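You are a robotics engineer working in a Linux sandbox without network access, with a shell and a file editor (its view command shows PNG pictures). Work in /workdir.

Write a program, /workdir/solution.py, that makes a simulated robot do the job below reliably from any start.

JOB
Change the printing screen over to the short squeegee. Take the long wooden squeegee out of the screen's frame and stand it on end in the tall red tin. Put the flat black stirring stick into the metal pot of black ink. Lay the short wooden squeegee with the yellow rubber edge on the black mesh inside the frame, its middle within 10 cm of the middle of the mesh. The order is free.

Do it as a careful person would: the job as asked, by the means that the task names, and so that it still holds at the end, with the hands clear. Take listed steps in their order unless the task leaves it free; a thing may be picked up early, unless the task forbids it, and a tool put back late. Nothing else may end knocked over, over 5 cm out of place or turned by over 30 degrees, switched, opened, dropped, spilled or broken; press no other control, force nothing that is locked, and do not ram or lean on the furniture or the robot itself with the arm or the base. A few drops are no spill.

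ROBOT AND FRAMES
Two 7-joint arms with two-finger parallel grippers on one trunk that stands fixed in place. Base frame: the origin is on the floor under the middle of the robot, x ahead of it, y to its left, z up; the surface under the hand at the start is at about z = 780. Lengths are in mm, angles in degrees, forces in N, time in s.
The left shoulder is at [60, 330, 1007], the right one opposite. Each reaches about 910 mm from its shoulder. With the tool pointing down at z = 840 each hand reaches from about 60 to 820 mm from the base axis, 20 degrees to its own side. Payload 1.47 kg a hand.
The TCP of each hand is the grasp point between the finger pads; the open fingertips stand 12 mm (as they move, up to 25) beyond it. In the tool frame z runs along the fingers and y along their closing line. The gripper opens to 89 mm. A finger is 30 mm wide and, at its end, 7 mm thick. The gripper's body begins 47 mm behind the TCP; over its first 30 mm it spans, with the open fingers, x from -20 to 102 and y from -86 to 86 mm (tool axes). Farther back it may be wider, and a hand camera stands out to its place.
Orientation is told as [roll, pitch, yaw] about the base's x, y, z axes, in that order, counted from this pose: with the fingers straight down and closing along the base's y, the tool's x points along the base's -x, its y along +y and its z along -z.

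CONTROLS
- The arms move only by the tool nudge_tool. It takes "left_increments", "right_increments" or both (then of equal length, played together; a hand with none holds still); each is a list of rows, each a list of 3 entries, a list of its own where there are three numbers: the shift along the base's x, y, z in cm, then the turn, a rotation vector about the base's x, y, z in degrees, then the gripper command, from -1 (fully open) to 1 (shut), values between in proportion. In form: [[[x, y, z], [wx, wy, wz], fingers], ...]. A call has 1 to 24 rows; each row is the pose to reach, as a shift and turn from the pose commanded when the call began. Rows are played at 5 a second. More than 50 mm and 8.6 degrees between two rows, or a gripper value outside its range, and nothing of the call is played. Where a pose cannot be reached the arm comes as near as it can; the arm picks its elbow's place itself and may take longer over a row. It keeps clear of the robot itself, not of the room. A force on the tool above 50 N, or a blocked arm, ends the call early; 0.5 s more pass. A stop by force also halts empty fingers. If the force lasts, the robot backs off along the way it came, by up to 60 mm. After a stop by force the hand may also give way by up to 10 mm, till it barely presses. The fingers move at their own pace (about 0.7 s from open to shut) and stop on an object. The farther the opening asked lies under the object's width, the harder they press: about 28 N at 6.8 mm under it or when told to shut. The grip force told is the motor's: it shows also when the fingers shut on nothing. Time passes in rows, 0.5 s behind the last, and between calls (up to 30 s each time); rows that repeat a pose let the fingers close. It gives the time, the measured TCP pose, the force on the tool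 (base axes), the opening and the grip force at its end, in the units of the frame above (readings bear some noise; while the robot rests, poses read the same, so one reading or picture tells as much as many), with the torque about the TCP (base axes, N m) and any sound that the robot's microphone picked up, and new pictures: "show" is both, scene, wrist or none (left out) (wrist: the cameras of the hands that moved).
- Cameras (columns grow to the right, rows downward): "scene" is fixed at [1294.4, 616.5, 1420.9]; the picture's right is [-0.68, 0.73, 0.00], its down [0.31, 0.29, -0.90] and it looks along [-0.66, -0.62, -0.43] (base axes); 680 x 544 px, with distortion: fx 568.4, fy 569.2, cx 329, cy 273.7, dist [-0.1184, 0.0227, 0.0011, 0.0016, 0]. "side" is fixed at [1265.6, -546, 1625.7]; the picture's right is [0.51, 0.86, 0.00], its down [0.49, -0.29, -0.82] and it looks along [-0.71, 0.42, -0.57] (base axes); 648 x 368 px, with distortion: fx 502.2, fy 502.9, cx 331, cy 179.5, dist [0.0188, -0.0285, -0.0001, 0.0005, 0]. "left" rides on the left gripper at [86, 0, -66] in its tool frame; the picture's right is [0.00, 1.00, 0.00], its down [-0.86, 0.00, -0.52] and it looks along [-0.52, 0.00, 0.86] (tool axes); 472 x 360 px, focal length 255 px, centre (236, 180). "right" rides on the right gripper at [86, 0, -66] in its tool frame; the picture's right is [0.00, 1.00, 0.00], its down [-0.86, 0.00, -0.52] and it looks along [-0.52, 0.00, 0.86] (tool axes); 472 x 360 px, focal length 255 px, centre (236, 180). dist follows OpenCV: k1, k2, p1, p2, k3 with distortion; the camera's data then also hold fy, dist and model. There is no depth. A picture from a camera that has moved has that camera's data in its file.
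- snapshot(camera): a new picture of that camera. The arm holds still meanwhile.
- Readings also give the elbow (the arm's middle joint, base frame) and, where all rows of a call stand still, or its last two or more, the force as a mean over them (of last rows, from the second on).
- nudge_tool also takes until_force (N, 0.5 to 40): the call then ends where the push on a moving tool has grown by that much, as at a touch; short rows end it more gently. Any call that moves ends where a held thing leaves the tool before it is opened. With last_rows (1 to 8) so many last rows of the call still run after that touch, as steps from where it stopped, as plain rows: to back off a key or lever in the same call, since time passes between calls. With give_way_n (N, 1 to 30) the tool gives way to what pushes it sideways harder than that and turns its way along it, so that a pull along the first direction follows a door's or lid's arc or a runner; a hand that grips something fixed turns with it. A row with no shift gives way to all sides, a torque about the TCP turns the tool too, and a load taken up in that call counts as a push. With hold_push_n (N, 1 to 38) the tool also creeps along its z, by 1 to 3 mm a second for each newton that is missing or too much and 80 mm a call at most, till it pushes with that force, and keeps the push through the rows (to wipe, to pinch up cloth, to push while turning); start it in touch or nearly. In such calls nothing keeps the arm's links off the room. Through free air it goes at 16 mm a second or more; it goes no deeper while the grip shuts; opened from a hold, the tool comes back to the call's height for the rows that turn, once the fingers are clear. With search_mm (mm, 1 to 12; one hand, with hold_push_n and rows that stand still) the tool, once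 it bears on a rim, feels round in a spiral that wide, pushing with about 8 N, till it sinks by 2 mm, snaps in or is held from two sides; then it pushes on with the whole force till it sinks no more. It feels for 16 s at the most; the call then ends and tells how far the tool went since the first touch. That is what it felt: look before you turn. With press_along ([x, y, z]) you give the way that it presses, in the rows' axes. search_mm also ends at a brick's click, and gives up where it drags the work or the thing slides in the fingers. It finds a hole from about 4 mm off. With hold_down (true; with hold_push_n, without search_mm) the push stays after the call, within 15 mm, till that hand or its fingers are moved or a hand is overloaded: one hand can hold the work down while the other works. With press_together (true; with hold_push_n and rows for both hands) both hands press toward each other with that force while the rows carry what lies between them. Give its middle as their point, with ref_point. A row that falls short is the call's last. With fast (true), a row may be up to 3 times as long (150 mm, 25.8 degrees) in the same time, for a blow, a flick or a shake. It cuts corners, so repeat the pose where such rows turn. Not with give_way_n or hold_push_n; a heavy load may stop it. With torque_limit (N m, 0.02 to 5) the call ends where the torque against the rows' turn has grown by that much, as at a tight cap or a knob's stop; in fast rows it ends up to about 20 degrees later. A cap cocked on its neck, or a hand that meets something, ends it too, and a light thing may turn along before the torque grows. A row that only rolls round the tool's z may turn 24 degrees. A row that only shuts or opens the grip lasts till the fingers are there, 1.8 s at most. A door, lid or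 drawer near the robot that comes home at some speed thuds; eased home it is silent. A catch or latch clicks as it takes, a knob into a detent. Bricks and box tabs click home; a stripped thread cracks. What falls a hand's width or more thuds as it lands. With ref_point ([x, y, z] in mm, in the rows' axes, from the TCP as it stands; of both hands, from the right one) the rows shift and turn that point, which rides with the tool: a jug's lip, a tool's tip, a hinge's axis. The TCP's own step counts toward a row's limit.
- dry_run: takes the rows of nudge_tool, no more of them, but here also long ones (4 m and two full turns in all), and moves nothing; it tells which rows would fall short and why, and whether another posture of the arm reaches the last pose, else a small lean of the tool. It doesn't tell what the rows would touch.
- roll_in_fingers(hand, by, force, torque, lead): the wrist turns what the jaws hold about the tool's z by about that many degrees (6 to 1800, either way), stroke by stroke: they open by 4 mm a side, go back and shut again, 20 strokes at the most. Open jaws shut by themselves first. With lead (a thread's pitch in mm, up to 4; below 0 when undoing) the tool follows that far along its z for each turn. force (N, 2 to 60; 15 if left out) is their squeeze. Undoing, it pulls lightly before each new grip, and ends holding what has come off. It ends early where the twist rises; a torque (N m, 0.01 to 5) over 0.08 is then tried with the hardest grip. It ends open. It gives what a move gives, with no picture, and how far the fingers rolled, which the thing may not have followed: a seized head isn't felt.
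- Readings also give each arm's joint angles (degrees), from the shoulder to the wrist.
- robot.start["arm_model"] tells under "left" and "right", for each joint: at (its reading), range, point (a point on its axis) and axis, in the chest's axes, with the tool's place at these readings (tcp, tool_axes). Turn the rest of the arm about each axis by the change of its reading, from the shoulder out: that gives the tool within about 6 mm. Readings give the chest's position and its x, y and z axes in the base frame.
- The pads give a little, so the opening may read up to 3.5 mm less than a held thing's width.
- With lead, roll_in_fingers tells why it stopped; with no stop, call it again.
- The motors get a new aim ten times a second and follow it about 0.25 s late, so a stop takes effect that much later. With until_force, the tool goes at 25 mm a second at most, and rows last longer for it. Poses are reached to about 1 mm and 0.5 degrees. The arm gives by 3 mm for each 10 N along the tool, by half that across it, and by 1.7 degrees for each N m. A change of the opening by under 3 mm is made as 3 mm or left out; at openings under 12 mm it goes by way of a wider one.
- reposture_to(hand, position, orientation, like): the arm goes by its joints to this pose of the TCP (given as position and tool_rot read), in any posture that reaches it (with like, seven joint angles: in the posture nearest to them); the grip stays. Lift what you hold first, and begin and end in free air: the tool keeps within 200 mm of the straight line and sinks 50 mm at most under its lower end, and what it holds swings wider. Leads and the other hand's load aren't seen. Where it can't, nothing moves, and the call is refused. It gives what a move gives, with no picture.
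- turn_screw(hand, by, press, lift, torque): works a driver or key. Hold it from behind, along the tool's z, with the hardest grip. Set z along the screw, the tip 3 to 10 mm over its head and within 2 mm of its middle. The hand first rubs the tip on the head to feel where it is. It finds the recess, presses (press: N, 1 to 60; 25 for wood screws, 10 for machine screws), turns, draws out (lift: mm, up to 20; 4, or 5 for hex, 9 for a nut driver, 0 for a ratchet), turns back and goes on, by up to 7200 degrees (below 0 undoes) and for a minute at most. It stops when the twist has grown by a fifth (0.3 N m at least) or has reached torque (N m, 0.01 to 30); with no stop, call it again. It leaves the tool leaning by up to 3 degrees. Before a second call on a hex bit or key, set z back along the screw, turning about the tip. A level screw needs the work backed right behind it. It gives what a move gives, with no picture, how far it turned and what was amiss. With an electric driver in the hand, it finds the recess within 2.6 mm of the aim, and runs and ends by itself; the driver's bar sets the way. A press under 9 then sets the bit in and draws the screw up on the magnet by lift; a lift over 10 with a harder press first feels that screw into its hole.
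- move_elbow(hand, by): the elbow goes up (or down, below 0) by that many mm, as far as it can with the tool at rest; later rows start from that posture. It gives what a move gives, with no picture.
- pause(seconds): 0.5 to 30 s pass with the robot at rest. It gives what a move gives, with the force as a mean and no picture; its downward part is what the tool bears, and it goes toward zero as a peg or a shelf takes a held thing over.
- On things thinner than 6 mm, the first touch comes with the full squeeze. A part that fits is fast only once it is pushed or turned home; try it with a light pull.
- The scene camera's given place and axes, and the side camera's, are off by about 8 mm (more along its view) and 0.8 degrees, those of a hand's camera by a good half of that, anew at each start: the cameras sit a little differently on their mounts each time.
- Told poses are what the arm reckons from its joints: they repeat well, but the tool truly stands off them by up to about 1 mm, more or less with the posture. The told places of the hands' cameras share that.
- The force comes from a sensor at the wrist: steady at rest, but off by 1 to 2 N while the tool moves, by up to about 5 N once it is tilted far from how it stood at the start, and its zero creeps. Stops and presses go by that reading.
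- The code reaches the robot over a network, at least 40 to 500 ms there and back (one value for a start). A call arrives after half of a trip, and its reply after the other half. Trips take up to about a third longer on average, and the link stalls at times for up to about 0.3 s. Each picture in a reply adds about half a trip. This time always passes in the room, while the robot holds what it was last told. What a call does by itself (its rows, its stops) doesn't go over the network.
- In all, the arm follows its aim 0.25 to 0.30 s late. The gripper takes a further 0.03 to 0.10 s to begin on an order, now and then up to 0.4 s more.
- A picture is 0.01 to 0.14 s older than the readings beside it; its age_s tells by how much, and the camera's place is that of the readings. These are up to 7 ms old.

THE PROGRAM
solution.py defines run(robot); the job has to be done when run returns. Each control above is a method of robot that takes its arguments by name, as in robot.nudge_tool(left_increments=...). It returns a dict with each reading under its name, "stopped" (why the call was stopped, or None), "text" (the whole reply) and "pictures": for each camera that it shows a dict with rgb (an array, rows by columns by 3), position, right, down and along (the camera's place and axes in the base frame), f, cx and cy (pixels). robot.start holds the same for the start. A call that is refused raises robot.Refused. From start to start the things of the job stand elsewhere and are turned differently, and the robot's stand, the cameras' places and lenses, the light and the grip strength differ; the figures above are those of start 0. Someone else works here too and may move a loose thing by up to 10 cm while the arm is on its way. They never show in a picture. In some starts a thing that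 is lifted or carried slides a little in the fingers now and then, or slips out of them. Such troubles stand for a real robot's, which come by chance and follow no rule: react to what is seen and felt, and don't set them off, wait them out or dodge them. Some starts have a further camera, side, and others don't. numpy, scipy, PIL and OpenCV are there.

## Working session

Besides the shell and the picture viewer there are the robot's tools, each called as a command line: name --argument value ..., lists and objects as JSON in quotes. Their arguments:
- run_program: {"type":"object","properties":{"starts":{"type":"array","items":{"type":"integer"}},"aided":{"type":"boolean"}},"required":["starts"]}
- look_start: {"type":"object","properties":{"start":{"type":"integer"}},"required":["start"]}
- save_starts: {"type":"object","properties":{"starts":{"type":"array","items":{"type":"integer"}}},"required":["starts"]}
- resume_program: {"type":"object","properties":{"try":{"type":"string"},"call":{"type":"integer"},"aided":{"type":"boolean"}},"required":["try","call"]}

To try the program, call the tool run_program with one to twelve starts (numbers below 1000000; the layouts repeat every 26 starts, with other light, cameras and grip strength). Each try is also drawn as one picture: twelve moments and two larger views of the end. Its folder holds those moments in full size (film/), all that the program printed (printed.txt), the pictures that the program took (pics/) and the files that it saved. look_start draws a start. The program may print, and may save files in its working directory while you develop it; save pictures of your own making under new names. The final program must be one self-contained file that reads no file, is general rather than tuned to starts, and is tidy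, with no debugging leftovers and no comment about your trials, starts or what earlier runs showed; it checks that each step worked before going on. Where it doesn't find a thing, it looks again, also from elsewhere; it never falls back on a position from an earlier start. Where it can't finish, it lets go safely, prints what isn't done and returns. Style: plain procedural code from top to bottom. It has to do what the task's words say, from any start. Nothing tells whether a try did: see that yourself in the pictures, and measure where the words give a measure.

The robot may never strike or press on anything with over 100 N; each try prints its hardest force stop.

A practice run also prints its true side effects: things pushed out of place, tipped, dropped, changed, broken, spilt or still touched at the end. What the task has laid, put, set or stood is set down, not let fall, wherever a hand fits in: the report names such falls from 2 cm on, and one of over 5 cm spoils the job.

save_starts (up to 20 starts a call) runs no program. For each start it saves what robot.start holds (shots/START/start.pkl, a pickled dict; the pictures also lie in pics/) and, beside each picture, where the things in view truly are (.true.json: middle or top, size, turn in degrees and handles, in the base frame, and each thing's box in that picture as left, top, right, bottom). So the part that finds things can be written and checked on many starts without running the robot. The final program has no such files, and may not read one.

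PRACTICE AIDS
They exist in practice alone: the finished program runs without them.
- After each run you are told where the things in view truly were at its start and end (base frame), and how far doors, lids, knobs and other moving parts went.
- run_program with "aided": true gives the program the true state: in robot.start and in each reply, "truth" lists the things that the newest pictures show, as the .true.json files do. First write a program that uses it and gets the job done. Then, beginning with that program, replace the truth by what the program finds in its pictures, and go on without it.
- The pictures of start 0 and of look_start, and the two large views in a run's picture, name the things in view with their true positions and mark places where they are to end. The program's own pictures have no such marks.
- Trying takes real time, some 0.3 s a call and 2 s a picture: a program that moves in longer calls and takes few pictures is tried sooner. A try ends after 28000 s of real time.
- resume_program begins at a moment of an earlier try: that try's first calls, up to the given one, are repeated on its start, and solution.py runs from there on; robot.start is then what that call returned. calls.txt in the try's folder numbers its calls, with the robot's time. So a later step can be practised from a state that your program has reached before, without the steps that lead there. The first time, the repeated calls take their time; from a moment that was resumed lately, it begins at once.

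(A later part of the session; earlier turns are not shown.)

```bash
cd /workdir; for s in 0 1 2 3 5 6 7 10; do echo == $s; grep -E "SHIFT|MOVED|EXTRA|REFUSED|SETBACK" runs/009_start$s/log.txt | sed -e 's/q \[[^]]*\]//' | tr -s ' ' | grep -v "t90 \[786" | cut -c1-260; done; grep -B6 -A8 SETBACK runs/009_start6/log.txt | sed -e 's/q \[[^]]*\]//' | tr -s ' ' | cut -c1-300
```

```text
== 0
8 13.1 nudge r [ 219.9 -620.1 1260.1] [ 0. 9.9 119.8] Fz -0.4 w 88.9 EXTRA {"right joints allow a turn about the tool's z of": [230.0, -240.0]}
12 20.9 nudge r [633.9 37.6 957.9] [ -0.2 35.9 -90.3] Fz 0.7 w 88.9 EXTRA {"right joints allow a turn about the tool's z of": [270.0, -130.0]}
14 22.7 nudge r [634.3 37.3 849.2] [ -0.2 36. -90.2] Fz 0.5 w 88.9 EXTRA {"right joints allow a turn about the tool's z of": [280.0, -130.0]}
16 23.7 nudge r [634.1 37.3 838.3] [ -0.2 36. -90.3] Fz 0.4 w 88.9 EXTRA {"right joints allow a turn about the tool's z of": [280.0, -130.0]}
17 26.5 nudge r [634.5 37.4 804.9] [ -0.2 35.9 -90.3] Fz 1.1 w 88.9 STOP row 10 (right hand): touch EXTRA {'stopped in row 10 (right hand)': "the force on the tool changed by as much as was asked; the commanded pose now lies on the row's line, as far along as 
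18 27.3 nudge r [632.9 36.7 808. ] [ 0.3 36.3 -89.5] Fz 0.6 w 88.9 EXTRA {"right joints allow a turn about the tool's z of": [280.0, -130.0]}
19 28.9 nudge r [633. 36.8 808.4] [ 0.3 36.3 -89.5] Fz 0.7 w 83.2 EXTRA {"right joints allow a turn about the tool's z of": [280.0, -130.0]}
21 36.1 nudge r [ 633.6 96.4 1069.6] [ 0.3 36.1 -89.5] Fz -2.2 w 81.9 |long [634. 143. 954.] y-91.0 t90 [815.0, 1094.0] inhand [-30.5 0.2 120.9] SHIFT EXTRA {"right joints allow a turn about the tool's z of": [250.0, -110.0]}
23 37.2 nudge r [ 633.4 96.7 1069.5] [ 0.3 36.1 -89.5] Fz -2.3 w 81.9 EXTRA {"right joints allow a turn about the tool's z of": [250.0, -110.0]}
24 38.8 repos r [ 578.8 -17.6 1334.3] [ 3.9 48.7 -104. ] Fz -3.2 w 81.9 |long [ 596. 17. 1214.] y-116.0 t93 [1069.0, 1360.0] inhand [-65.5 1. 108.1] SHIFT
25 40.9 repos r [ 411.2 -118.9 1524.6] [ 6.4 62.9 -113.7] Fz -3.2 w 81.9 |long [ 444. -73. 1412.] y-125.0 t93 [1272.0, 1551.0] inhand [-75.1 0.3 101.1] SHIFT
26 43.0 repos r [ 173.4 -165.2 1610.7] [ 10.3 75.8 -117.1] Fz -3.6 w 81.9 |long [ 197. -143. 1490.] y-140.0 t93 [1341.0, 1638.0] inhand [-109.5 0.1 60.2] SHIFT
27 44.8 repos r [ 445.6 -361.5 1256. ] [ -0.2 11.7 -136.1] Fz -2.8 w 81.9 |long [ 379. -425. 1171.] y44.0 t90 [1068.0, 1274.0] inhand [-107.3 -0.2 64.6] SHIFT
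30 49.2 nudge r [ 436.8 -366.7 1248.3] [ 0.2 60.2 -135.7] Fz -3.6 w 81.9 |long [ 441. -362. 1123.] y74.0 t90 [975.0, 1270.0] inhand [-105.6 -0.7 67.7] SHIFT EXTRA {"right joints allow a turn about the tool's z of": [260.0, -180.0]}
33 50.3 nudge r [ 437.3 -366.7 1247.9] [ 0.2 58.4 -135.7] Fz -3.6 w 81.9 |long [ 439. -365. 1122.] y46.0 t90 [975.0, 1270.0] inhand [-106. -0.3 68. ] EXTRA {"right joints allow a turn about the tool's z of": [260.0, -180.0]}
34 55.8 nudge r [ 436.9 -367.1 1130.9] [ 0.2 58.5 -135.8] Fz -3.6 w 81.9 |long [ 439. -365. 1006.] y45.0 t90 [858.0, 1153.0] inhand [-104.9 -0.3 67.8] EXTRA {"right joints allow a turn about the tool's z of": [270.0, -170.0]}
35 59.9 nudge r [ 437.7 -366.6 1057.3] [ 0.2 58.6 -135.8] Fz -1.1 w 81.9 STOP row 17 (right hand): touch |long [ 440. -365. 932.] y45.0 t90 [784.0, 1080.0] inhand [-105.5 0.2 67.6] EXTRA {'stopped in row 17 (right hand)': "the force on the tool changed by as m
36 61.5 nudge r [ 437.7 -366.7 1057.3] [ 0.2 58.6 -135.8] Fz -0.5 w 88.9 |long [ 438. -367. 932.] y41.0 t90 [784.0, 1079.0] MOVED EXTRA {"right joints allow a turn about the tool's z of": [280.0, -160.0]}
37 63.6 nudge r [ 391.1 -411.2 1096.1] [ 0.2 58.6 -135.8] Fz -0.9 w 88.9 EXTRA {"right joints allow a turn about the tool's z of": [280.0, -160.0]}
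38 64.9 nudge r [ 391.3 -410.4 1156.4] [ 0.2 58.5 -135.7] Fz -0.7 w 88.9 EXTRA {"right joints allow a turn about the tool's z of": [280.0, -170.0]}
40 67.3 nudge r [ 391.2 -410.5 1156.1] [ 0.2 58.6 -135.8] Fz -0.8 w 88.9 EXTRA {"right joints allow a turn about the tool's z of": [280.0, -170.0]}
43 72.6 nudge r [373.9 -2. 951.6] [ 0.3 30.1 -89.8] Fz 0.6 w 88.9 EXTRA {"right joints allow a turn about the tool's z of": [260.0, -100.0]}
45 74.4 nudge r [373.6 -2.5 841.1] [ 0.1 29.9 -89.8] Fz 0.5 w 88.9 EXTRA {"right joints allow a turn about the tool's z of": [270.0, -70.0]}
47 75.4 nudge r [374.2 -2.8 831.7] [ 0.1 29.8 -89.8] Fz 0.8 w 88.9 EXTRA {"right joints allow a turn about the tool's z of": [270.0, -70.0]}
48 78.2 nudge r [373.8 -2.1 797.9] [ 0.1 29.8 -89.8] Fz 1.5 w 88.9 STOP row 10 (right hand): touch EXTRA {'stopped in row 10 (right hand)': "the force on the tool changed by as much as was asked; the commanded pose now lies on the row's line, as far along as t
49 79.0 nudge r [374.3 -2.8 801.5] [ -0.3 30.2 -90.6] Fz 0.3 w 88.9 EXTRA {"right joints allow a turn about the tool's z of": [280.0, -60.0]}
50 80.6 nudge r [374.2 -2.9 801.6] [ -0.4 30.2 -90.6] Fz 0.4 w 82.7 EXTRA {"right joints allow a turn about the tool's z of": [280.0, -60.0]}
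51 82.2 nudge r [374.1 -2.1 911.4] [ -0.2 30.1 -90.1] Fz -0.8 w 82.7 |short [374. 5. 900.] y-90.0 t85 [884.0, 916.0] inhand [ 0.4 -0.1 13.4] EXTRA {"right joints allow a turn about the tool's z of": [260.0, -90.0]}
56 88.6 nudge r [757.4 112.5 837.3] [ 0. 30.2 -150. ] Fz -1.5 w 82.7 |short [764. 116. 826.] y-150.0 t85 [810.0, 842.0] inhand [ 0.8 0.3 13.5] EXTRA {"right joints allow a turn about the tool's z of": [180.0, -190.0]}
57 91.4 nudge r [757.8 112.7 807.9] [ -0.2 30.4 -150.1] Fz -0.4 w 82.7 STOP row 11 (right hand): touch |short [764. 117. 797.] y-150.0 t85 [781.0, 812.0] inhand [ 1. -0.6 13.2] EXTRA {'stopped in row 11 (right hand)': "the force on the tool changed by as much 
58 93.0 nudge r [757.2 112.4 807.8] [ 0. 29.9 -150. ] Fz -0.6 w 88.9 EXTRA {"right joints allow a turn about the tool's z of": [190.0, -190.0]}
59 94.5 nudge r [757.7 112.6 838.1] [ 0. 29.9 -150.1] Fz -0.5 w 88.9 EXTRA {"right joints allow a turn about the tool's z of": [180.0, -190.0]}
60 96.3 nudge r [757.2 112.5 937.8] [ 0. 30. -150.] Fz 0.1 w 88.9 EXTRA {"right joints allow a turn about the tool's z of": [180.0, -190.0]}
62 99.1 nudge r [757.2 112.3 937.4] [ 0. 30. -150.1] Fz -0.4 w 35.9 EXTRA {"right joints allow a turn about the tool's z of": [180.0, -190.0]}
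66 104.3 nudge r [331.7 121. 960.7] [ -0.2 39.8 -174. ] Fz -1.1 w 35.9 EXTRA {"right joints allow a turn about the tool's z of": [70.0, -270.0]}
68 106.2 nudge r [331.6 121.3 850.1] [ -0.1 39.9 -173.9] Fz -0.9 w 35.9 EXTRA {"right joints allow a turn about the tool's z of": [60.0, -290.0]}
70 107.2 nudge r [331.4 121.5 840.3] [ -0.2 39.9 -174. ] Fz -0.8 w 35.9 EXTRA {"right joints allow a turn about the tool's z of": [60.0, -290.0]}
71 109.9 nudge r [331.4 120.7 808. ] [ -0.1 39.8 -173.9] Fz -0.5 w 35.9 STOP row 10 (right hand): touch EXTRA {'stopped in row 10 (right hand)': "the force on the tool changed by as much as was asked; the commanded pose now lies on the row's line, as far along
72 111.5 nudge r [332. 121.6 810.1] [ 0.4 40.1 -174.1] Fz -1.2 w 35.9 EXTRA {"right joints allow a turn about the tool's z of": [50.0, -300.0]}
73 114.1 nudge r [331.9 121.7 810.1] [ 0.4 40.1 -174.1] Fz -0.9 w 19.5 EXTRA {"right joints allow a turn about the tool's z of": [50.0, -300.0]}
74 115.9 nudge r [330.8 120.8 940.1] [ 0.2 40.1 -174.1] Fz -1.3 w 19.5 |stick [405. 129. 914.] y6.0 t0 [910.0, 917.0] inhand [40.3 -0.8 68. ] EXTRA {"right joints allow a turn about the tool's z of": [70.0, -270.0]}
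80 121.3 nudge r [ 460.2 254. 1066.2] [ -0.1 -34.9 119.9] Fz 0.6 w 19.5 EXTRA {"right joints allow a turn about the tool's z of": [70.0, -290.0]}
81 126.7 nudge r [457.1 258.8 975.4] [ 0. -28.6 119.8] Fz 0.9 w 19.5 |stick [458. 257. 896.] y-60.0 t69 [802.0, 991.0] inhand [39.8 0.1 68.8] EXTRA {"right joints allow a turn about the tool's z of": [80.0, -290.0]}
82 130.7 nudge r [440.3 288.3 935.8] [ 0. -12.1 119.9] Fz 0.3 w 19.5 STOP row 16 (right hand): touch |stick [454. 265. 862.] y-60.0 t50 [784.0, 941.0] inhand [41.9 -0.3 66.5] SHIFT EXTRA {'stopped in row 16 (right hand)': "the force on the tool changed by as m
83 132.7 nudge r [441. 287.8 936. ] [ 0.1 -12.1 119.9] Fz 0.5 w 46.3 |stick [452. 269. 859.] y-60.0 t46 [784.0, 933.0] MOVED EXTRA {"right joints allow a turn about the tool's z of": [60.0, -290.0]}
84 133.8 nudge r [441.6 284.4 951.5] [ -0.2 -12.2 119.9] Fz 0.1 w 46.3 EXTRA {'right hand out of reach, approached as far as the arm can': 'row 2 (row 2: the arm is stretched; short by 5.0 mm and 0.0 degrees)', "right joints allow a turn about the tool's z of"
85 134.8 nudge r [440.5 283.2 954.6] [ -0.1 -12.2 119.9] Fz 0.1 w 46.3 EXTRA {'right hand out of reach, approached as far as the arm can': 'row 1 (row 1: the arm is stretched; short by 15.0 mm and 0.0 degrees)', "right joints allow a turn about the tool's z of
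== 1
8 13.3 nudge r [ 219.9 -620.5 1260. ] [ -0.1 10. 120. ] Fz -0.3 w 88.8 EXTRA {"right joints allow a turn about the tool's z of": [230.0, -240.0]}
12 19.1 nudge r [584.1 -63.1 958. ] [ -0.2 36. -90.3] Fz -0.2 w 88.8 EXTRA {"right joints allow a turn about the tool's z of": [280.0, -80.0]}
14 21.0 nudge r [584.2 -63.5 849. ] [ 0.1 36. -90. ] Fz 0.2 w 88.8 EXTRA {"right joints allow a turn about the tool's z of": [290.0, -70.0]}
16 22.0 nudge r [584. -63.1 838.3] [ -0.1 36. -90.1] Fz -0.2 w 88.8 EXTRA {"right joints allow a turn about the tool's z of": [290.0, -70.0]}
17 24.7 nudge r [584.3 -63.2 805.1] [ 0. 35.9 -90.1] Fz 0.3 w 88.8 STOP row 10 (right hand): touch EXTRA {'stopped in row 10 (right hand)': "the force on the tool changed by as much as was asked; the commanded pose now lies on the row's line, as far along as t
18 25.6 nudge r [583.7 -63. 808.3] [ 0. 36. -90.1] Fz -0.3 w 88.8 EXTRA {"right joints allow a turn about the tool's z of": [290.0, -130.0]}
19 27.4 nudge r [584.2 -62.5 808.4] [ -0.1 35.9 -90.2] Fz -0.2 w 82.9 EXTRA {"right joints allow a turn about the tool's z of": [290.0, -130.0]}
21 34.6 nudge r [ 583.5 -3. 1069.9] [ 0. 36.1 -90. ] Fz -3.3 w 82.0 |long [584. 48. 956.] y-91.0 t90 [819.0, 1094.0] inhand [-25.9 0.5 122.1] SHIFT EXTRA {"right joints allow a turn about the tool's z of": [260.0, -90.0]}
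23 35.6 nudge r [ 583.5 -3.1 1069.9] [ 0. 36.1 -90. ] Fz -3.0 w 82.0 EXTRA {"right joints allow a turn about the tool's z of": [260.0, -90.0]}
24 37.5 repos r [ 452. -172.9 1260.7] [ -11.1 33.4 -110.1] Fz -2.8 w 82.0 |long [ 445. -127. 1145.] y-83.0 t81 [999.0, 1291.0] inhand [-29.7 1. 121.1] SHIFT
28 40.3 nudge r [ 249.8 -394.9 1246.1] [ 0.1 11.8 -128. ] Fz -2.7 w 82.0 |long [ 246. -401. 1122.] y72.0 t90 [974.0, 1270.0] inhand [-32.4 0.6 120. ] EXTRA {"right joints allow a turn about the tool's z of": [330.0, -210.0]}
31 41.5 nudge r [ 249.8 -395. 1246.3] [ -0.1 12.3 -128.1] Fz -2.5 w 82.0 EXTRA {"right joints allow a turn about the tool's z of": [330.0, -210.0]}
32 47.0 nudge r [ 249.9 -395.5 1129.2] [ -0.1 12.3 -128.1] Fz -2.5 w 82.0 |long [ 247. -400. 1005.] y70.0 t90 [857.0, 1153.0] inhand [-31.7 0.7 120.2] EXTRA {"right joints allow a turn about the tool's z of": [350.0, -230.0]}
33 51.0 nudge r [ 250.4 -395.4 1055.8] [ -0.1 12.3 -128.1] Fz -2.4 w 82.0 STOP row 17 (right hand): touch |long [ 247. -400. 932.] y56.0 t90 [784.0, 1079.0] inhand [-32. 0.4 119.7] EXTRA {'stopped in row 17 (right hand)': "the force on the tool changed by as m
34 52.7 nudge r [ 249.8 -395.2 1055.9] [ -0.1 12.3 -128.1] Fz 0.3 w 88.8 EXTRA {"right joints allow a turn about the tool's z of": [340.0, -220.0]}
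35 54.7 nudge r [ 239.6 -408.1 1128.8] [ -0.1 12.3 -128.1] Fz 0.3 w 88.8 EXTRA {"right joints allow a turn about the tool's z of": [360.0, -220.0]}
36 56.0 nudge r [ 239.8 -408.3 1190. ] [ 0. 12.3 -128.1] Fz 0.4 w 88.8 EXTRA {"right joints allow a turn about the tool's z of": [350.0, -220.0]}
38 58.5 nudge r [ 239.7 -407.9 1189.2] [ -0.1 12.3 -128.1] Fz 0.3 w 88.8 EXTRA {"right joints allow a turn about the tool's z of": [350.0, -220.0]}
41 62.2 nudge r [ 324.3 -102. 951.2] [ 0. 30.2 -90.2] Fz 0.1 w 88.8 EXTRA {"right joints allow a turn about the tool's z of": [280.0, -160.0]}
43 64.0 nudge r [ 324.5 -102.2 841.2] [ -0.1 30.2 -90.3] Fz 0.2 w 88.8 EXTRA {"right joints allow a turn about the tool's z of": [280.0, -160.0]}
45 65.1 nudge r [ 324.1 -102.1 831.6] [ -0.1 30.2 -90.2] Fz 0.4 w 88.8 EXTRA {"right joints allow a turn about the tool's z of": [290.0, -70.0]}
46 67.8 nudge r [ 324.3 -102.4 798.1] [ 0. 30.1 -90.2] Fz 0.6 w 88.8 STOP row 10 (right hand): touch EXTRA {'stopped in row 10 (right hand)': "the force on the tool changed by as much as was asked; the commanded pose now lies on the row's line, as far along as
47 68.7 nudge r [ 324. -102.4 801.5] [ -0.1 29.6 -89.8] Fz 0.1 w 88.8 EXTRA {"right joints allow a turn about the tool's z of": [290.0, -50.0]}
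48 70.3 nudge r [ 323.6 -102.3 801.7] [ -0.1 29.8 -89.8] Fz 0.2 w 82.9 EXTRA {"right joints allow a turn about the tool's z of": [290.0, -50.0]}
49 72.0 nudge r [ 323.4 -102.6 910.8] [ -0.1 29.8 -89.7] Fz -1.4 w 82.9 |short [324. -95. 900.] y-90.0 t85 [884.0, 915.0] inhand [ 1.2 0.7 13.1] EXTRA {"right joints allow a turn about the tool's z of": [280.0, -160.0]}
54 79.3 nudge r [756.9 50. 835.7] [ -0.1 29.9 165.2] Fz -1.1 w 82.9 |short [764. 48. 824.] y165.0 t85 [809.0, 840.0] inhand [ 0.6 0.1 13.8] EXTRA {"right joints allow a turn about the tool's z of": [120.0, -240.0]}
55 82.0 nudge r [757.3 50. 808. ] [ -0.4 30.1 165. ] Fz 0.4 w 82.9 STOP row 11 (right hand): touch |short [765. 48. 797.] y165.0 t85 [781.0, 812.0] inhand [ 1.4 0. 13.5] EXTRA {'stopped in row 11 (right hand)': "the force on the tool changed by as much as was 
56 83.7 nudge r [756.5 50.1 807.9] [ 0.2 30.1 165.3] Fz 0.1 w 88.8 EXTRA {"right joints allow a turn about the tool's z of": [120.0, -240.0]}
57 85.2 nudge r [756.7 49.9 838. ] [ 0.2 30.1 165.3] Fz -0.4 w 88.8 EXTRA {"right joints allow a turn about the tool's z of": [120.0, -240.0]}
58 86.9 nudge r [756.9 49.7 938.1] [ 0.1 30.1 165.3] Fz 0.7 w 88.8 EXTRA {"right joints allow a turn about the tool's z of": [120.0, -230.0]}
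65 98.9 nudge l [ 220.1 619.9 1259.9] [ 0.1 10. -120. ] Fz -0.3 w 36.1 EXTRA {"left joints allow a turn about the tool's z of": [240.0, -230.0]}
68 103.5 nudge l [309.8 191.3 959.7] [ 0. 40.1 89.9] Fz 0.7 w 36.1 EXTRA {"left joints allow a turn about the tool's z of": [150.0, -310.0]}
70 105.4 nudge l [310. 191.2 849.5] [ 0.1 40.2 90. ] Fz 0.9 w 36.1 EXTRA {"left joints allow a turn about the tool's z of": [50.0, -310.0]}
72 106.4 nudge l [309.9 191.1 840.2] [ 0.1 40.1 90. ] Fz 0.7 w 36.1 EXTRA {"left joints allow a turn about the tool's z of": [50.0, -310.0]}
73 109.2 nudge l [310.1 191.4 808.1] [ 0. 40.1 89.9] Fz 1.5 w 36.1 STOP row 10 (left hand): touch EXTRA {'stopped in row 10 (left hand)': "the force on the tool changed by as much as was asked; the commanded pose now lies on the row's line, as far along as the
74 110.0 nudge l [310.3 191.2 809.9] [ 0. 40.1 90. ] Fz 0.2 w 36.1 EXTRA {"left joints allow a turn about the tool's z of": [40.0, -310.0]}
75 111.9 nudge l [310.1 190.4 810.1] [ 0. 40.1 90. ] Fz 0.6 w 18.8 EXTRA {"left joints allow a turn about the tool's z of": [40.0, -310.0]}
76 113.7 nudge l [309.4 191.1 940.2] [-0.1 39.9 90.1] Fz 0.6 w 18.8 |stick [310. 101. 913.] y-90.0 t0 [909.0, 917.0] inhand [51.7 -0.3 78.7] EXTRA {"left joints allow a turn about the tool's z of": [140.0, -310.0]}
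< truncated lines 89-314 >
...and): touch |long [ 252. -436. 932.] y2.0 t90 [784.0, 1080.0] inhand [-28.9 0.3 121.1] EXTRA {'stopped in row 17 (right hand)': "the force on the tool changed by as much
34 52.1 nudge r [ 260.1 -436.9 1056.2] [ 0.1 9.7 170. ] Fz 0.5 w 88.8 EXTRA {"right joints allow a turn about the tool's z of": [290.0, -260.0]}
35 54.1 nudge r [ 247.1 -434.7 1130.1] [ 0.1 9.8 170. ] Fz 0.2 w 88.8 EXTRA {"right joints allow a turn about the tool's z of": [300.0, -260.0]}
36 55.3 nudge r [ 247.2 -434.7 1190.5] [ 0.1 9.8 169.9] Fz 0.1 w 88.8 EXTRA {"right joints allow a turn about the tool's z of": [290.0, -260.0]}
38 57.7 nudge r [ 247.2 -434.6 1190.1] [ 0.1 9.7 169.9] Fz -0.1 w 88.8 EXTRA {"right joints allow a turn about the tool's z of": [290.0, -260.0]}
41 61.6 nudge r [ 323.9 -152.3 951.5] [ -0.1 29.8 -90.3] Fz -0.3 w 88.8 EXTRA {"right joints allow a turn about the tool's z of": [290.0, -160.0]}
43 63.3 nudge r [ 323.9 -152.9 841.6] [ 0. 29.9 -90. ] Fz -0.1 w 88.8 EXTRA {"right joints allow a turn about the tool's z of": [290.0, -150.0]}
45 64.2 nudge r [ 323.7 -152.2 831.3] [ 0.1 29.9 -90. ] Fz -0.1 w 88.8 EXTRA {"right joints allow a turn about the tool's z of": [290.0, -140.0]}
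46 66.8 nudge r [ 324.2 -152.4 798.2] [ 0. 29.8 -90. ] Fz 0.7 w 88.8 STOP row 10 (right hand): touch EXTRA {'stopped in row 10 (right hand)': "the force on the tool changed by as much as was asked; the commanded pose now lies on the row's line, as far along as
47 67.6 nudge r [ 323.5 -152.4 801.6] [ -0.1 30.4 -90.1] Fz -0.1 w 88.8 EXTRA {"right joints allow a turn about the tool's z of": [300.0, -50.0]}
48 69.2 nudge r [ 323.8 -152.5 801.7] [ -0.2 30.4 -90.1] Fz -0.1 w 82.8 EXTRA {"right joints allow a turn about the tool's z of": [300.0, -50.0]}
49 70.8 nudge r [ 323.4 -152.9 911.8] [ -0.1 30.3 -90.1] Fz -1.2 w 82.8 |short [ 324. -146. 900.] y-90.0 t84 [884.0, 917.0] inhand [ 0. 0.6 13.7] EXTRA {"right joints allow a turn about the tool's z of": [290.0, -150.0]}
54 76.9 nudge r [758.9 -6.8 838.2] [ -0.1 30.1 -134.9] Fz -1.7 w 82.8 |short [764. -2. 826.] y-135.0 t84 [810.0, 843.0] inhand [-0.1 0.2 14.1] EXTRA {"right joints allow a turn about the tool's z of": [230.0, -170.0]}
55 79.6 nudge r [759.9 -6.5 808.1] [ -0.2 30.1 -134.9] Fz -0.1 w 82.8 STOP row 11 (right hand): touch |short [765. -1. 796.] y-135.0 t84 [780.0, 813.0] inhand [ 0.4 -0.2 14.2] EXTRA {'stopped in row 11 (right hand)': "the force on the tool changed by as much a
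56 81.2 nudge r [759. -6.7 808.2] [ -0.2 30.1 -134.9] Fz 0.0 w 88.8 EXTRA {"right joints allow a turn about the tool's z of": [230.0, -170.0]}
57 82.6 nudge r [758.5 -6.6 837.8] [ -0.2 30.1 -134.9] Fz -0.1 w 88.8 EXTRA {"right joints allow a turn about the tool's z of": [230.0, -170.0]}
58 84.2 nudge r [759. -7.1 938. ] [ -0.2 30.1 -134.9] Fz -0.1 w 88.8 EXTRA {"right joints allow a turn about the tool's z of": [220.0, -170.0]}
60 87.4 nudge r [759.2 -7. 938.3] [ -0.2 30.1 -134.9] Fz 0.0 w 36.4 EXTRA {"right joints allow a turn about the tool's z of": [220.0, -170.0]}
63 91.8 nudge r [420. 142.3 960.4] [ 0. 29.9 9. ] Fz 0.8 w 36.4 EXTRA {"right joints allow a turn about the tool's z of": [310.0, -40.0]}
65 93.5 nudge r [420.7 142.1 851. ] [ 0.1 29.9 9.1] Fz 1.1 w 36.4 EXTRA {"right joints allow a turn about the tool's z of": [330.0, -40.0]}
67 94.4 nudge r [420.6 142. 840.9] [ 0. 30. 9.] Fz 1.0 w 36.4 EXTRA {"right joints allow a turn about the tool's z of": [330.0, -40.0]}
68 97.0 nudge r [420.8 142.2 808.7] [ 0. 29.9 9. ] Fz 1.5 w 36.4 STOP row 10 (right hand): touch EXTRA {'stopped in row 10 (right hand)': "the force on the tool changed by as much as was asked; the commanded pose now lies on the row's line, as far along as the
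69 97.8 nudge r [420.2 142.4 810.4] [ 0. 30. 9.] Fz 0.8 w 36.4 EXTRA {"right joints allow a turn about the tool's z of": [330.0, -40.0]}
70 99.4 nudge r [420. 142.6 810.5] [ 0. 29.9 9. ] Fz 1.0 w 19.6 EXTRA {"right joints allow a turn about the tool's z of": [330.0, -40.0]}
71 101.2 nudge r [419.7 142.2 940.6] [-0.1 30. 9. ] Fz 0.2 w 19.6 |stick [349. 131. 914.] y-171.0 t0 [910.0, 917.0] inhand [48.7 0.1 58.8] EXTRA {"right joints allow a turn about the tool's z of": [320.0, -40.0]}
77 105.8 nudge r [ 387.3 216.5 1063.6] [ 0.2 -45.1 -30.1] Fz -0.4 w 19.6 EXTRA {"right joints allow a turn about the tool's z of": [260.0, -100.0]}
78 111.2 nudge r [391.4 213.5 974.2] [ 0.2 -38.6 -30.3] Fz -0.2 w 19.6 |stick [390. 214. 897.] y151.0 t69 [803.0, 992.0] inhand [49.3 -0.5 59.4] EXTRA {"right joints allow a turn about the tool's z of": [280.0, -110.0]}
79 114.9 nudge r [419.7 197. 935.8] [ 0. -21.9 -30.2] Fz 0.3 w 19.6 STOP row 16 (right hand): touch |stick [398. 209. 864.] y150.0 t50 [785.0, 943.0] inhand [49.8 -0.5 57.4] EXTRA {'stopped in row 16 (right hand)': "the force on the tool changed by as much as 
80 116.7 nudge r [419.7 196.8 936.8] [ 0. -21.9 -30.2] Fz 0.5 w 46.4 |stick [403. 208. 859.] y152.0 t46 [784.0, 933.0] MOVED EXTRA {"right joints allow a turn about the tool's z of": [290.0, -100.0]}
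81 118.5 nudge r [399.8 208.3 992.2] [ 0. -21.9 -30.1] Fz 0.1 w 46.4 EXTRA {"right joints allow a turn about the tool's z of": [270.0, -100.0]}
82 119.7 nudge r [ 400.6 208.2 1051.1] [ 0. -21.9 -30.1] Fz 0.7 w 46.4 EXTRA {"right joints allow a turn about the tool's z of": [270.0, -100.0]}
== 10
8 12.9 nudge r [ 220. -620.5 1259.9] [ 0. 10.1 120.2] Fz -0.1 w 88.8 EXTRA {"right joints allow a turn about the tool's z of": [230.0, -240.0]}
12 20.8 nudge r [ 683.7 -113.1 958.8] [ -0.1 35.8 -90.3] Fz -0.2 w 88.8 EXTRA {"right joints allow a turn about the tool's z of": [280.0, -80.0]}
14 22.6 nudge r [ 684.3 -112.6 848.3] [ 0. 35.9 -90.2] Fz 0.3 w 88.8 EXTRA {"right joints allow a turn about the tool's z of": [290.0, -120.0]}
16 23.8 nudge r [ 684.2 -112.6 838.4] [ 0. 35.8 -90.3] Fz -0.4 w 88.8 EXTRA {"right joints allow a turn about the tool's z of": [290.0, -120.0]}
17 26.5 nudge r [ 684.6 -113.1 805.5] [ 0. 35.8 -90.3] Fz 0.4 w 88.8 STOP row 10 (right hand): touch EXTRA {'stopped in row 10 (right hand)': "the force on the tool changed by as much as was asked; the commanded pose now lies on the row's line, as far along as
18 27.4 nudge r [ 683.8 -113.1 808.9] [ 0.2 36.3 -89.7] Fz 0.1 w 88.8 EXTRA {"right joints allow a turn about the tool's z of": [290.0, -110.0]}
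19 29.0 nudge r [ 683.9 -113. 808.9] [ 0.1 36.3 -89.7] Fz 0.2 w 83.2 EXTRA {"right joints allow a turn about the tool's z of": [290.0, -110.0]}
20 34.5 nudge r [ 682.8 -19.2 1032.7] [ -0.1 36.3 -89.8] Fz -2.9 w 82.0 |long [683. 41. 925.] y-90.0 t90 [794.0, 1056.0] inhand [-15.2 0.6 122.4] SHIFT EXTRA {"right joints allow a turn about the tool's z of": [260.0, -100.0]}
21 36.1 nudge r [ 683.3 -53.1 1070.4] [ -0.1 36.3 -89.8] Fz -2.9 w 82.0 |long [683. 4. 961.] y-90.0 t90 [828.0, 1094.0] inhand [-18.7 0.1 122. ] SHIFT EXTRA {"right joints allow a turn about the tool's z of": [260.0, -100.0]}
23 37.2 nudge r [ 683.3 -52.8 1070.3] [ -0.1 36.3 -89.8] Fz -2.8 w 82.0 EXTRA {"right joints allow a turn about the tool's z of": [260.0, -100.0]}
29 43.9 nudge r [ 481.7 -435.4 1243.7] [ 0.1 7.9 173.9] Fz -3.2 w 82.0 |long [ 474. -435. 1120.] y7.0 t90 [973.0, 1268.0] inhand [-24.6 0.2 121.5] EXTRA {"right joints allow a turn about the tool's z of": [180.0, -170.0]}
32 46.0 nudge r [ 480.1 -437.3 1245.1] [ 0.1 8. 173.9] Fz -3.0 w 82.0 |long [ 472. -437. 1122.] y8.0 t90 [974.0, 1270.0] inhand [-25.1 0.4 120.8] EXTRA {"right joints allow a turn about the tool's z of": [180.0, -170.0]}
33 51.4 nudge r [ 479.9 -436.5 1128. ] [ 0.1 8.1 174. ] Fz -3.1 w 82.0 |long [ 473. -436. 1005.] y10.0 t90 [857.0, 1152.0] inhand [-24.2 0. 120.8] EXTRA {"right joints allow a turn about the tool's z of": [190.0, -170.0]}
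34 55.5 nudge r [ 479.1 -436.9 1055.1] [ 0. 8.1 174. ] Fz -2.7 w 82.0 STOP row 17 (right hand): touch |long [ 471. -436. 932.] y2.0 t90 [784.0, 1080.0] inhand [-25.4 -0. 120.7] EXTRA {'stopped in row 17 (right hand)': "the force on the tool changed by as much 
35 57.1 nudge r [ 479.1 -436.9 1055.1] [ 0. 8.1 174. ] Fz -0.1 w 88.8 EXTRA {"right joints allow a turn about the tool's z of": [190.0, -210.0]}
36 59.2 nudge r [ 468.6 -435.6 1129.5] [ 0.1 8.3 174. ] Fz -0.2 w 88.8 EXTRA {"right joints allow a turn about the tool's z of": [190.0, -220.0]}
37 60.4 nudge r [ 469.1 -435.1 1188.7] [ 0. 8.3 174. ] Fz -0.2 w 88.8 EXTRA {"right joints allow a turn about the tool's z of": [190.0, -170.0]}
40 65.5 nudge l [ 219.8 620. 1259.9] [ 0.1 9.9 -120. ] Fz 0.0 w 88.8 EXTRA {"left joints allow a turn about the tool's z of": [240.0, -230.0]}
44 71.0 nudge l [ 423.5 -137.7 951.7] [-0.1 29.9 89.8] Fz -0.3 w 88.8 EXTRA {"left joints allow a turn about the tool's z of": [110.0, -250.0]}
46 72.8 nudge l [ 423.8 -137.4 841.5] [-0.1 30. 89.8] Fz 0.1 w 88.8 EXTRA {"left joints allow a turn about the tool's z of": [170.0, -270.0]}
48 73.8 nudge l [ 423.9 -137.4 831.9] [-0.1 29.9 89.8] Fz -0.3 w 88.8 EXTRA {"left joints allow a turn about the tool's z of": [170.0, -270.0]}
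49 76.5 nudge l [ 424.4 -137.4 798.8] [-0.1 29.9 89.8] Fz 0.1 w 88.8 STOP row 10 (left hand): touch EXTRA {'stopped in row 10 (left hand)': "the force on the tool changed by as much as was asked; the commanded pose now lies on the row's line, as far along as t
50 77.3 nudge l [ 423.7 -137.9 802.2] [-0.2 29.9 89.8] Fz -0.2 w 88.8 EXTRA {"left joints allow a turn about the tool's z of": [170.0, -270.0]}
51 79.0 nudge l [ 423.4 -137.8 802.4] [ 0. 30.3 90.2] Fz -0.3 w 82.8 EXTRA {"left joints allow a turn about the tool's z of": [170.0, -270.0]}
52 80.6 nudge l [ 424. -137.3 912. ] [ 0. 30.2 90.2] Fz -1.8 w 82.8 |short [ 424. -146. 900.] y-90.0 t85 [885.0, 915.0] inhand [ 1.5 0. 14.7] EXTRA {"left joints allow a turn about the tool's z of": [110.0, -250.0]}
56 87.0 nudge l [819. 17.2 838.2] [ 0. 30. 150.] Fz -1.4 w 82.8 |short [826. 13. 826.] y-30.0 t85 [810.0, 842.0] inhand [ 1. 0.1 14.6] EXTRA {"left joints allow a turn about the tool's z of": [180.0, -200.0]}
57 89.8 nudge l [819.5 17.9 809.4] [ 0. 30.2 150.1] Fz 0.3 w 82.8 STOP row 11 (left hand): touch |short [827. 14. 797.] y-30.0 t85 [782.0, 812.0] inhand [ 1.1 -0.4 15. ] EXTRA {'stopped in row 11 (left hand)': "the force on the tool changed by as much as was a
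58 91.5 nudge l [819.5 17.8 809.5] [ 0. 30.1 150. ] Fz 0.1 w 88.8 EXTRA {"left joints allow a turn about the tool's z of": [180.0, -200.0]}
59 92.9 nudge l [819.6 17.8 839.2] [ 0. 30.1 150. ] Fz -0.1 w 88.8 EXTRA {"left joints allow a turn about the tool's z of": [180.0, -200.0]}
60 94.7 nudge l [819.6 17.4 938.9] [ -0.1 30.1 150. ] Fz 0.2 w 88.8 EXTRA {"left joints allow a turn about the tool's z of": [170.0, -190.0]}
62 98.4 nudge l [819.4 17.6 939.1] [ 0. 30.1 150. ] Fz 0.0 w 35.6 EXTRA {"left joints allow a turn about the tool's z of": [170.0, -190.0]}
66 105.0 nudge l [322.9 92.5 959.9] [-0.2 40. 87.8] Fz -0.3 w 35.6 EXTRA {"left joints allow a turn about the tool's z of": [160.0, -290.0]}
68 106.8 nudge l [322.9 92.7 850. ] [-0.1 40. 87.8] Fz -0.2 w 35.6 EXTRA {"left joints allow a turn about the tool's z of": [50.0, -300.0]}
70 107.8 nudge l [323.3 93.2 839.9] [-0.2 40. 87.8] Fz -0.3 w 35.6 EXTRA {"left joints allow a turn about the tool's z of": [50.0, -300.0]}
71 110.5 nudge l [323.3 93. 808.7] [-0.1 40. 87.8] Fz 0.3 w 35.6 STOP row 10 (left hand): touch EXTRA {'stopped in row 10 (left hand)': "the force on the tool changed by as much as was asked; the commanded pose now lies on the row's line, as far along as the t
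72 111.3 nudge l [322. 93.4 810.4] [-0.2 40. 87.8] Fz -0.3 w 35.6 EXTRA {"left joints allow a turn about the tool's z of": [40.0, -310.0]}
73 113.0 nudge l [321.7 92.5 810.5] [-0.2 40. 87.8] Fz -0.3 w 19.6 EXTRA {"left joints allow a turn about the tool's z of": [40.0, -310.0]}
74 114.8 nudge l [321.9 93.4 940.9] [-0.2 39.9 87.8] Fz -0.7 w 19.6 |stick [320. 18. 914.] y-92.0 t0 [910.0, 917.0] inhand [40.6 -0.8 69. ] EXTRA {"left joints allow a turn about the tool's z of": [160.0, -290.0]}
80 120.1 nudge l [ 530.4 268.5 1067.4] [ -0.1 -35.1 45.1] Fz -0.2 w 19.6 EXTRA {"left joints allow a turn about the tool's z of": [80.0, -280.0]}
81 125.7 nudge l [535.4 273.2 977.3] [ 0.2 -28.4 45. ] Fz 0.0 w 19.6 |stick [533. 271. 897.] y-135.0 t68 [802.0, 991.0] inhand [41.1 -0.1 69.1] EXTRA {"left joints allow a turn about the tool's z of": [80.0, -270.0]}
82 129.6 nudge l [559.6 296.7 937.1] [ 0.1 -12.2 44.9] Fz 0.3 w 19.6 STOP row 16 (left hand): touch |stick [540. 277. 863.] y-135.0 t50 [784.0, 941.0] inhand [42.8 -0.2 66.6] SHIFT EXTRA {'stopped in row 16 (left hand)': "the force on the tool changed by as mu
83 131.5 nudge l [559.5 297. 936.9] [ 0.1 -12.2 45. ] Fz 0.2 w 46.4 |stick [542. 280. 859.] y-135.0 t46 [784.0, 934.0] MOVED EXTRA {"left joints allow a turn about the tool's z of": [50.0, -290.0]}
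84 133.3 nudge l [549.8 287.8 996.2] [ 0.1 -12.2 45. ] Fz 0.0 w 46.4 EXTRA {"left joints allow a turn about the tool's z of": [50.0, -290.0]}
85 134.6 nudge l [ 550.1 287.6 1055.9] [ 0.1 -12.2 45. ] Fz 0.2 w 46.4 EXTRA {"left joints allow a turn about the tool's z of": [50.0, -290.0]}
14 snap right
15 24.6 nudge r [584.1 -13.1 838.8] [ -0.1 35.8 -90.2] Fz -0.1 w 88.8 EXTRA {"right joints allow a turn about the tool's z of": [290.0, -140.0]}
16 27.5 nudge r [584.8 -12.6 804.8] [ -0.1 35.7 -90.1] Fz -0.1 w 88.8 STOP row 10 (right hand): touch EXTRA {'stopped in row 10 (right hand)': "the force on the tool changed by as much as was asked; the commanded pose now lies on the row's line, as far along as the tool got", "right joints allow a t
17 28.7 nudge r [583.1 -13.6 807.7] [ -0.1 36.2 -90.2] Fz -0.2 w 88.8 EXTRA {"right joints allow a turn about the tool's z of": [290.0, -140.0]}
18 30.6 nudge r [583.2 -13.4 808.2] [ -0.1 36.2 -90.2] Fz -0.3 w 82.8 EXTRA {"right joints allow a turn about the tool's z of": [290.0, -140.0]}
19 33.2 nudge r [583.7 2.2 898.9] [ 0. 36.2 -90. ] Fz -0.4 w 5.6 STOP row 9 (right hand): the held thing left the tool EXTRA {'stopped in row 9 (right hand)': 'the held thing left the tool; the commanded pose is now the measured one', "right joints allow a turn about the tool's z of": [280.0, -80.0]
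SETBACK the long squeegee is not in the hand
20 34.9 nudge l [ 219.6 620. 1260.3] [ 0.1 10. -119.9] Fz -0.1 w 88.8 EXTRA {"left joints allow a turn about the tool's z of": [240.0, -230.0]}
21 37.0 nudge r [583.4 2.2 999.6] [ 0.1 36.2 -90. ] Fz -0.4 w 0.0 EXTRA {"right joints allow a turn about the tool's z of": [270.0, -90.0]}
22 39.3 nudge r [583.4 2.4 999.2] [ 0.1 36.2 -89.9] Fz -0.5 w 88.8 EXTRA {"right joints allow a turn about the tool's z of": [270.0, -90.0]}
24 snap scene
{'name': 'long squeegee', 'centre': [581.0, 97.0, 796.0], 'size': [295.0, 24.0, 82.0], 'yaw': -92.0, 'tilt': 84, 'foot_top_z': [780.0, 813.0]}
JOB long
25 43.9 repos l [ 219.6 620. 1260.3] [ 0.1 10. -119.9] Fz -0.1 w 88.8 
26 45.6 nudge r [583.4 2.4 999.2] [ 0.1 36.2 -89.9] Fz -0.4 w 88.8 EXTRA {"right joints allow a turn about the tool's z of": [270.0, -90.0]}
```

```bash
cd /workdir && ls && wc -l parts/* dev/*.py && cat parts/10_head.py
```

```text
dev
parts
pics
runs
shots
solution.py
start0
   75 parts/10_head.py
  294 parts/20_arm.py
  202 parts/60_jobs.py
   38 dev/aided.py
   30 dev/aided_run.py
  100 dev/base.py
   32 dev/ex1.py
   26 dev/ex2.py
   66 dev/ex3.py
   25 dev/ex4.py
   17 dev/ex5.py
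   21 dev/kin.py
   15 dev/mont.py
   20 dev/ortho.py
  961 total
"""Change a printing screen over to the short squeegee.

Lengths are in mm and angles in degrees, in the robot's base frame.  The hand cameras are
calibrated on the table, the things are found by fitting their known shapes to the pictures,
and every move is checked against a coarse model of the arms and of what stands on the table.
"""
import cv2
import numpy as np
from scipy.optimize import least_squares
from scipy.spatial.transform import Rotation

HANDS = ("left", "right")
UP = np.array([0.0, 0.0, 1.0])
FINGERS_DOWN = np.diag([-1.0, 1.0, -1.0])
WIDE_OPEN = 89.0

# Sizes of the things.
LENGTH = {"long": 295.0, "short": 150.0, "stick": 200.0}
WIDTH = {"long": 82.0, "short": 82.0, "stick": 21.0}
THICKNESS = {"long": 24.0, "short": 24.0, "stick": 7.0}
TIN_SIDE, TIN_CORNER, TIN_HEIGHT = 102.0, 17.0, 170.0
POT_RADIUS, POT_HEIGHT = 47.0, 85.0
FRAME_LENGTH, FRAME_WIDTH, FRAME_BAR, FRAME_HEIGHT = 600.0, 520.0, 35.0, 37.0
MESH_HEIGHT = 6.0
CLUTTER_HEIGHT = 260.0

now = {}        # the newest readings
arms = {}       # for each hand: its joints, its commanded pose and opening, what it holds
world = {}      # for each thing that has been found: x, y, heading
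table = {"z": 780.0}


class Setback(Exception):
    """A step did not work out; the job is to be looked at and taken up again."""


# ---------------------------------------------------------------- geometry

def heading(angle):
    """Level unit vector(s) at this angle."""
    a = np.radians(angle)
    return np.stack([np.cos(a), np.sin(a), np.zeros_like(a)], -1)


def turn(axis, angle):
    return Rotation.from_rotvec(np.radians(angle) * np.asarray(axis, float)).as_matrix()


def tool_axes(angle, lean):
    """Fingers down, the camera on the side of this heading, the tips leaning toward it."""
    u, a = heading(angle), np.radians(lean)
    z = u * np.sin(a) - UP * np.cos(a)
    x = u * np.cos(a) + UP * np.sin(a)
    return np.column_stack([x, np.cross(z, x), z])


def tip_reach(opening):
    """How far the fingertips stand beyond the TCP at this opening."""
    return np.sqrt(56.0 ** 2 - ((opening - 17.0) / 2) ** 2) - 31.0


def place_of(name, height=0.0):
    return np.array([world[name][0], world[name][1], table["z"] + height])


def in_frame(point):
    """Whether a point lies over the mesh."""
    d = np.asarray(point)[:2] - world["frame"][:2]
    along, across = d @ heading(world["frame"][2])[:2], d @ heading(world["frame"][2] + 90)[:2]
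    return abs(along) < FRAME_LENGTH / 2 - FRAME_BAR and abs(across) < FRAME_WIDTH / 2 - FRAME_BAR


def floor_under(point):
    return table["z"] + (MESH_HEIGHT if "frame" in world and in_frame(point) else 0.0)
```

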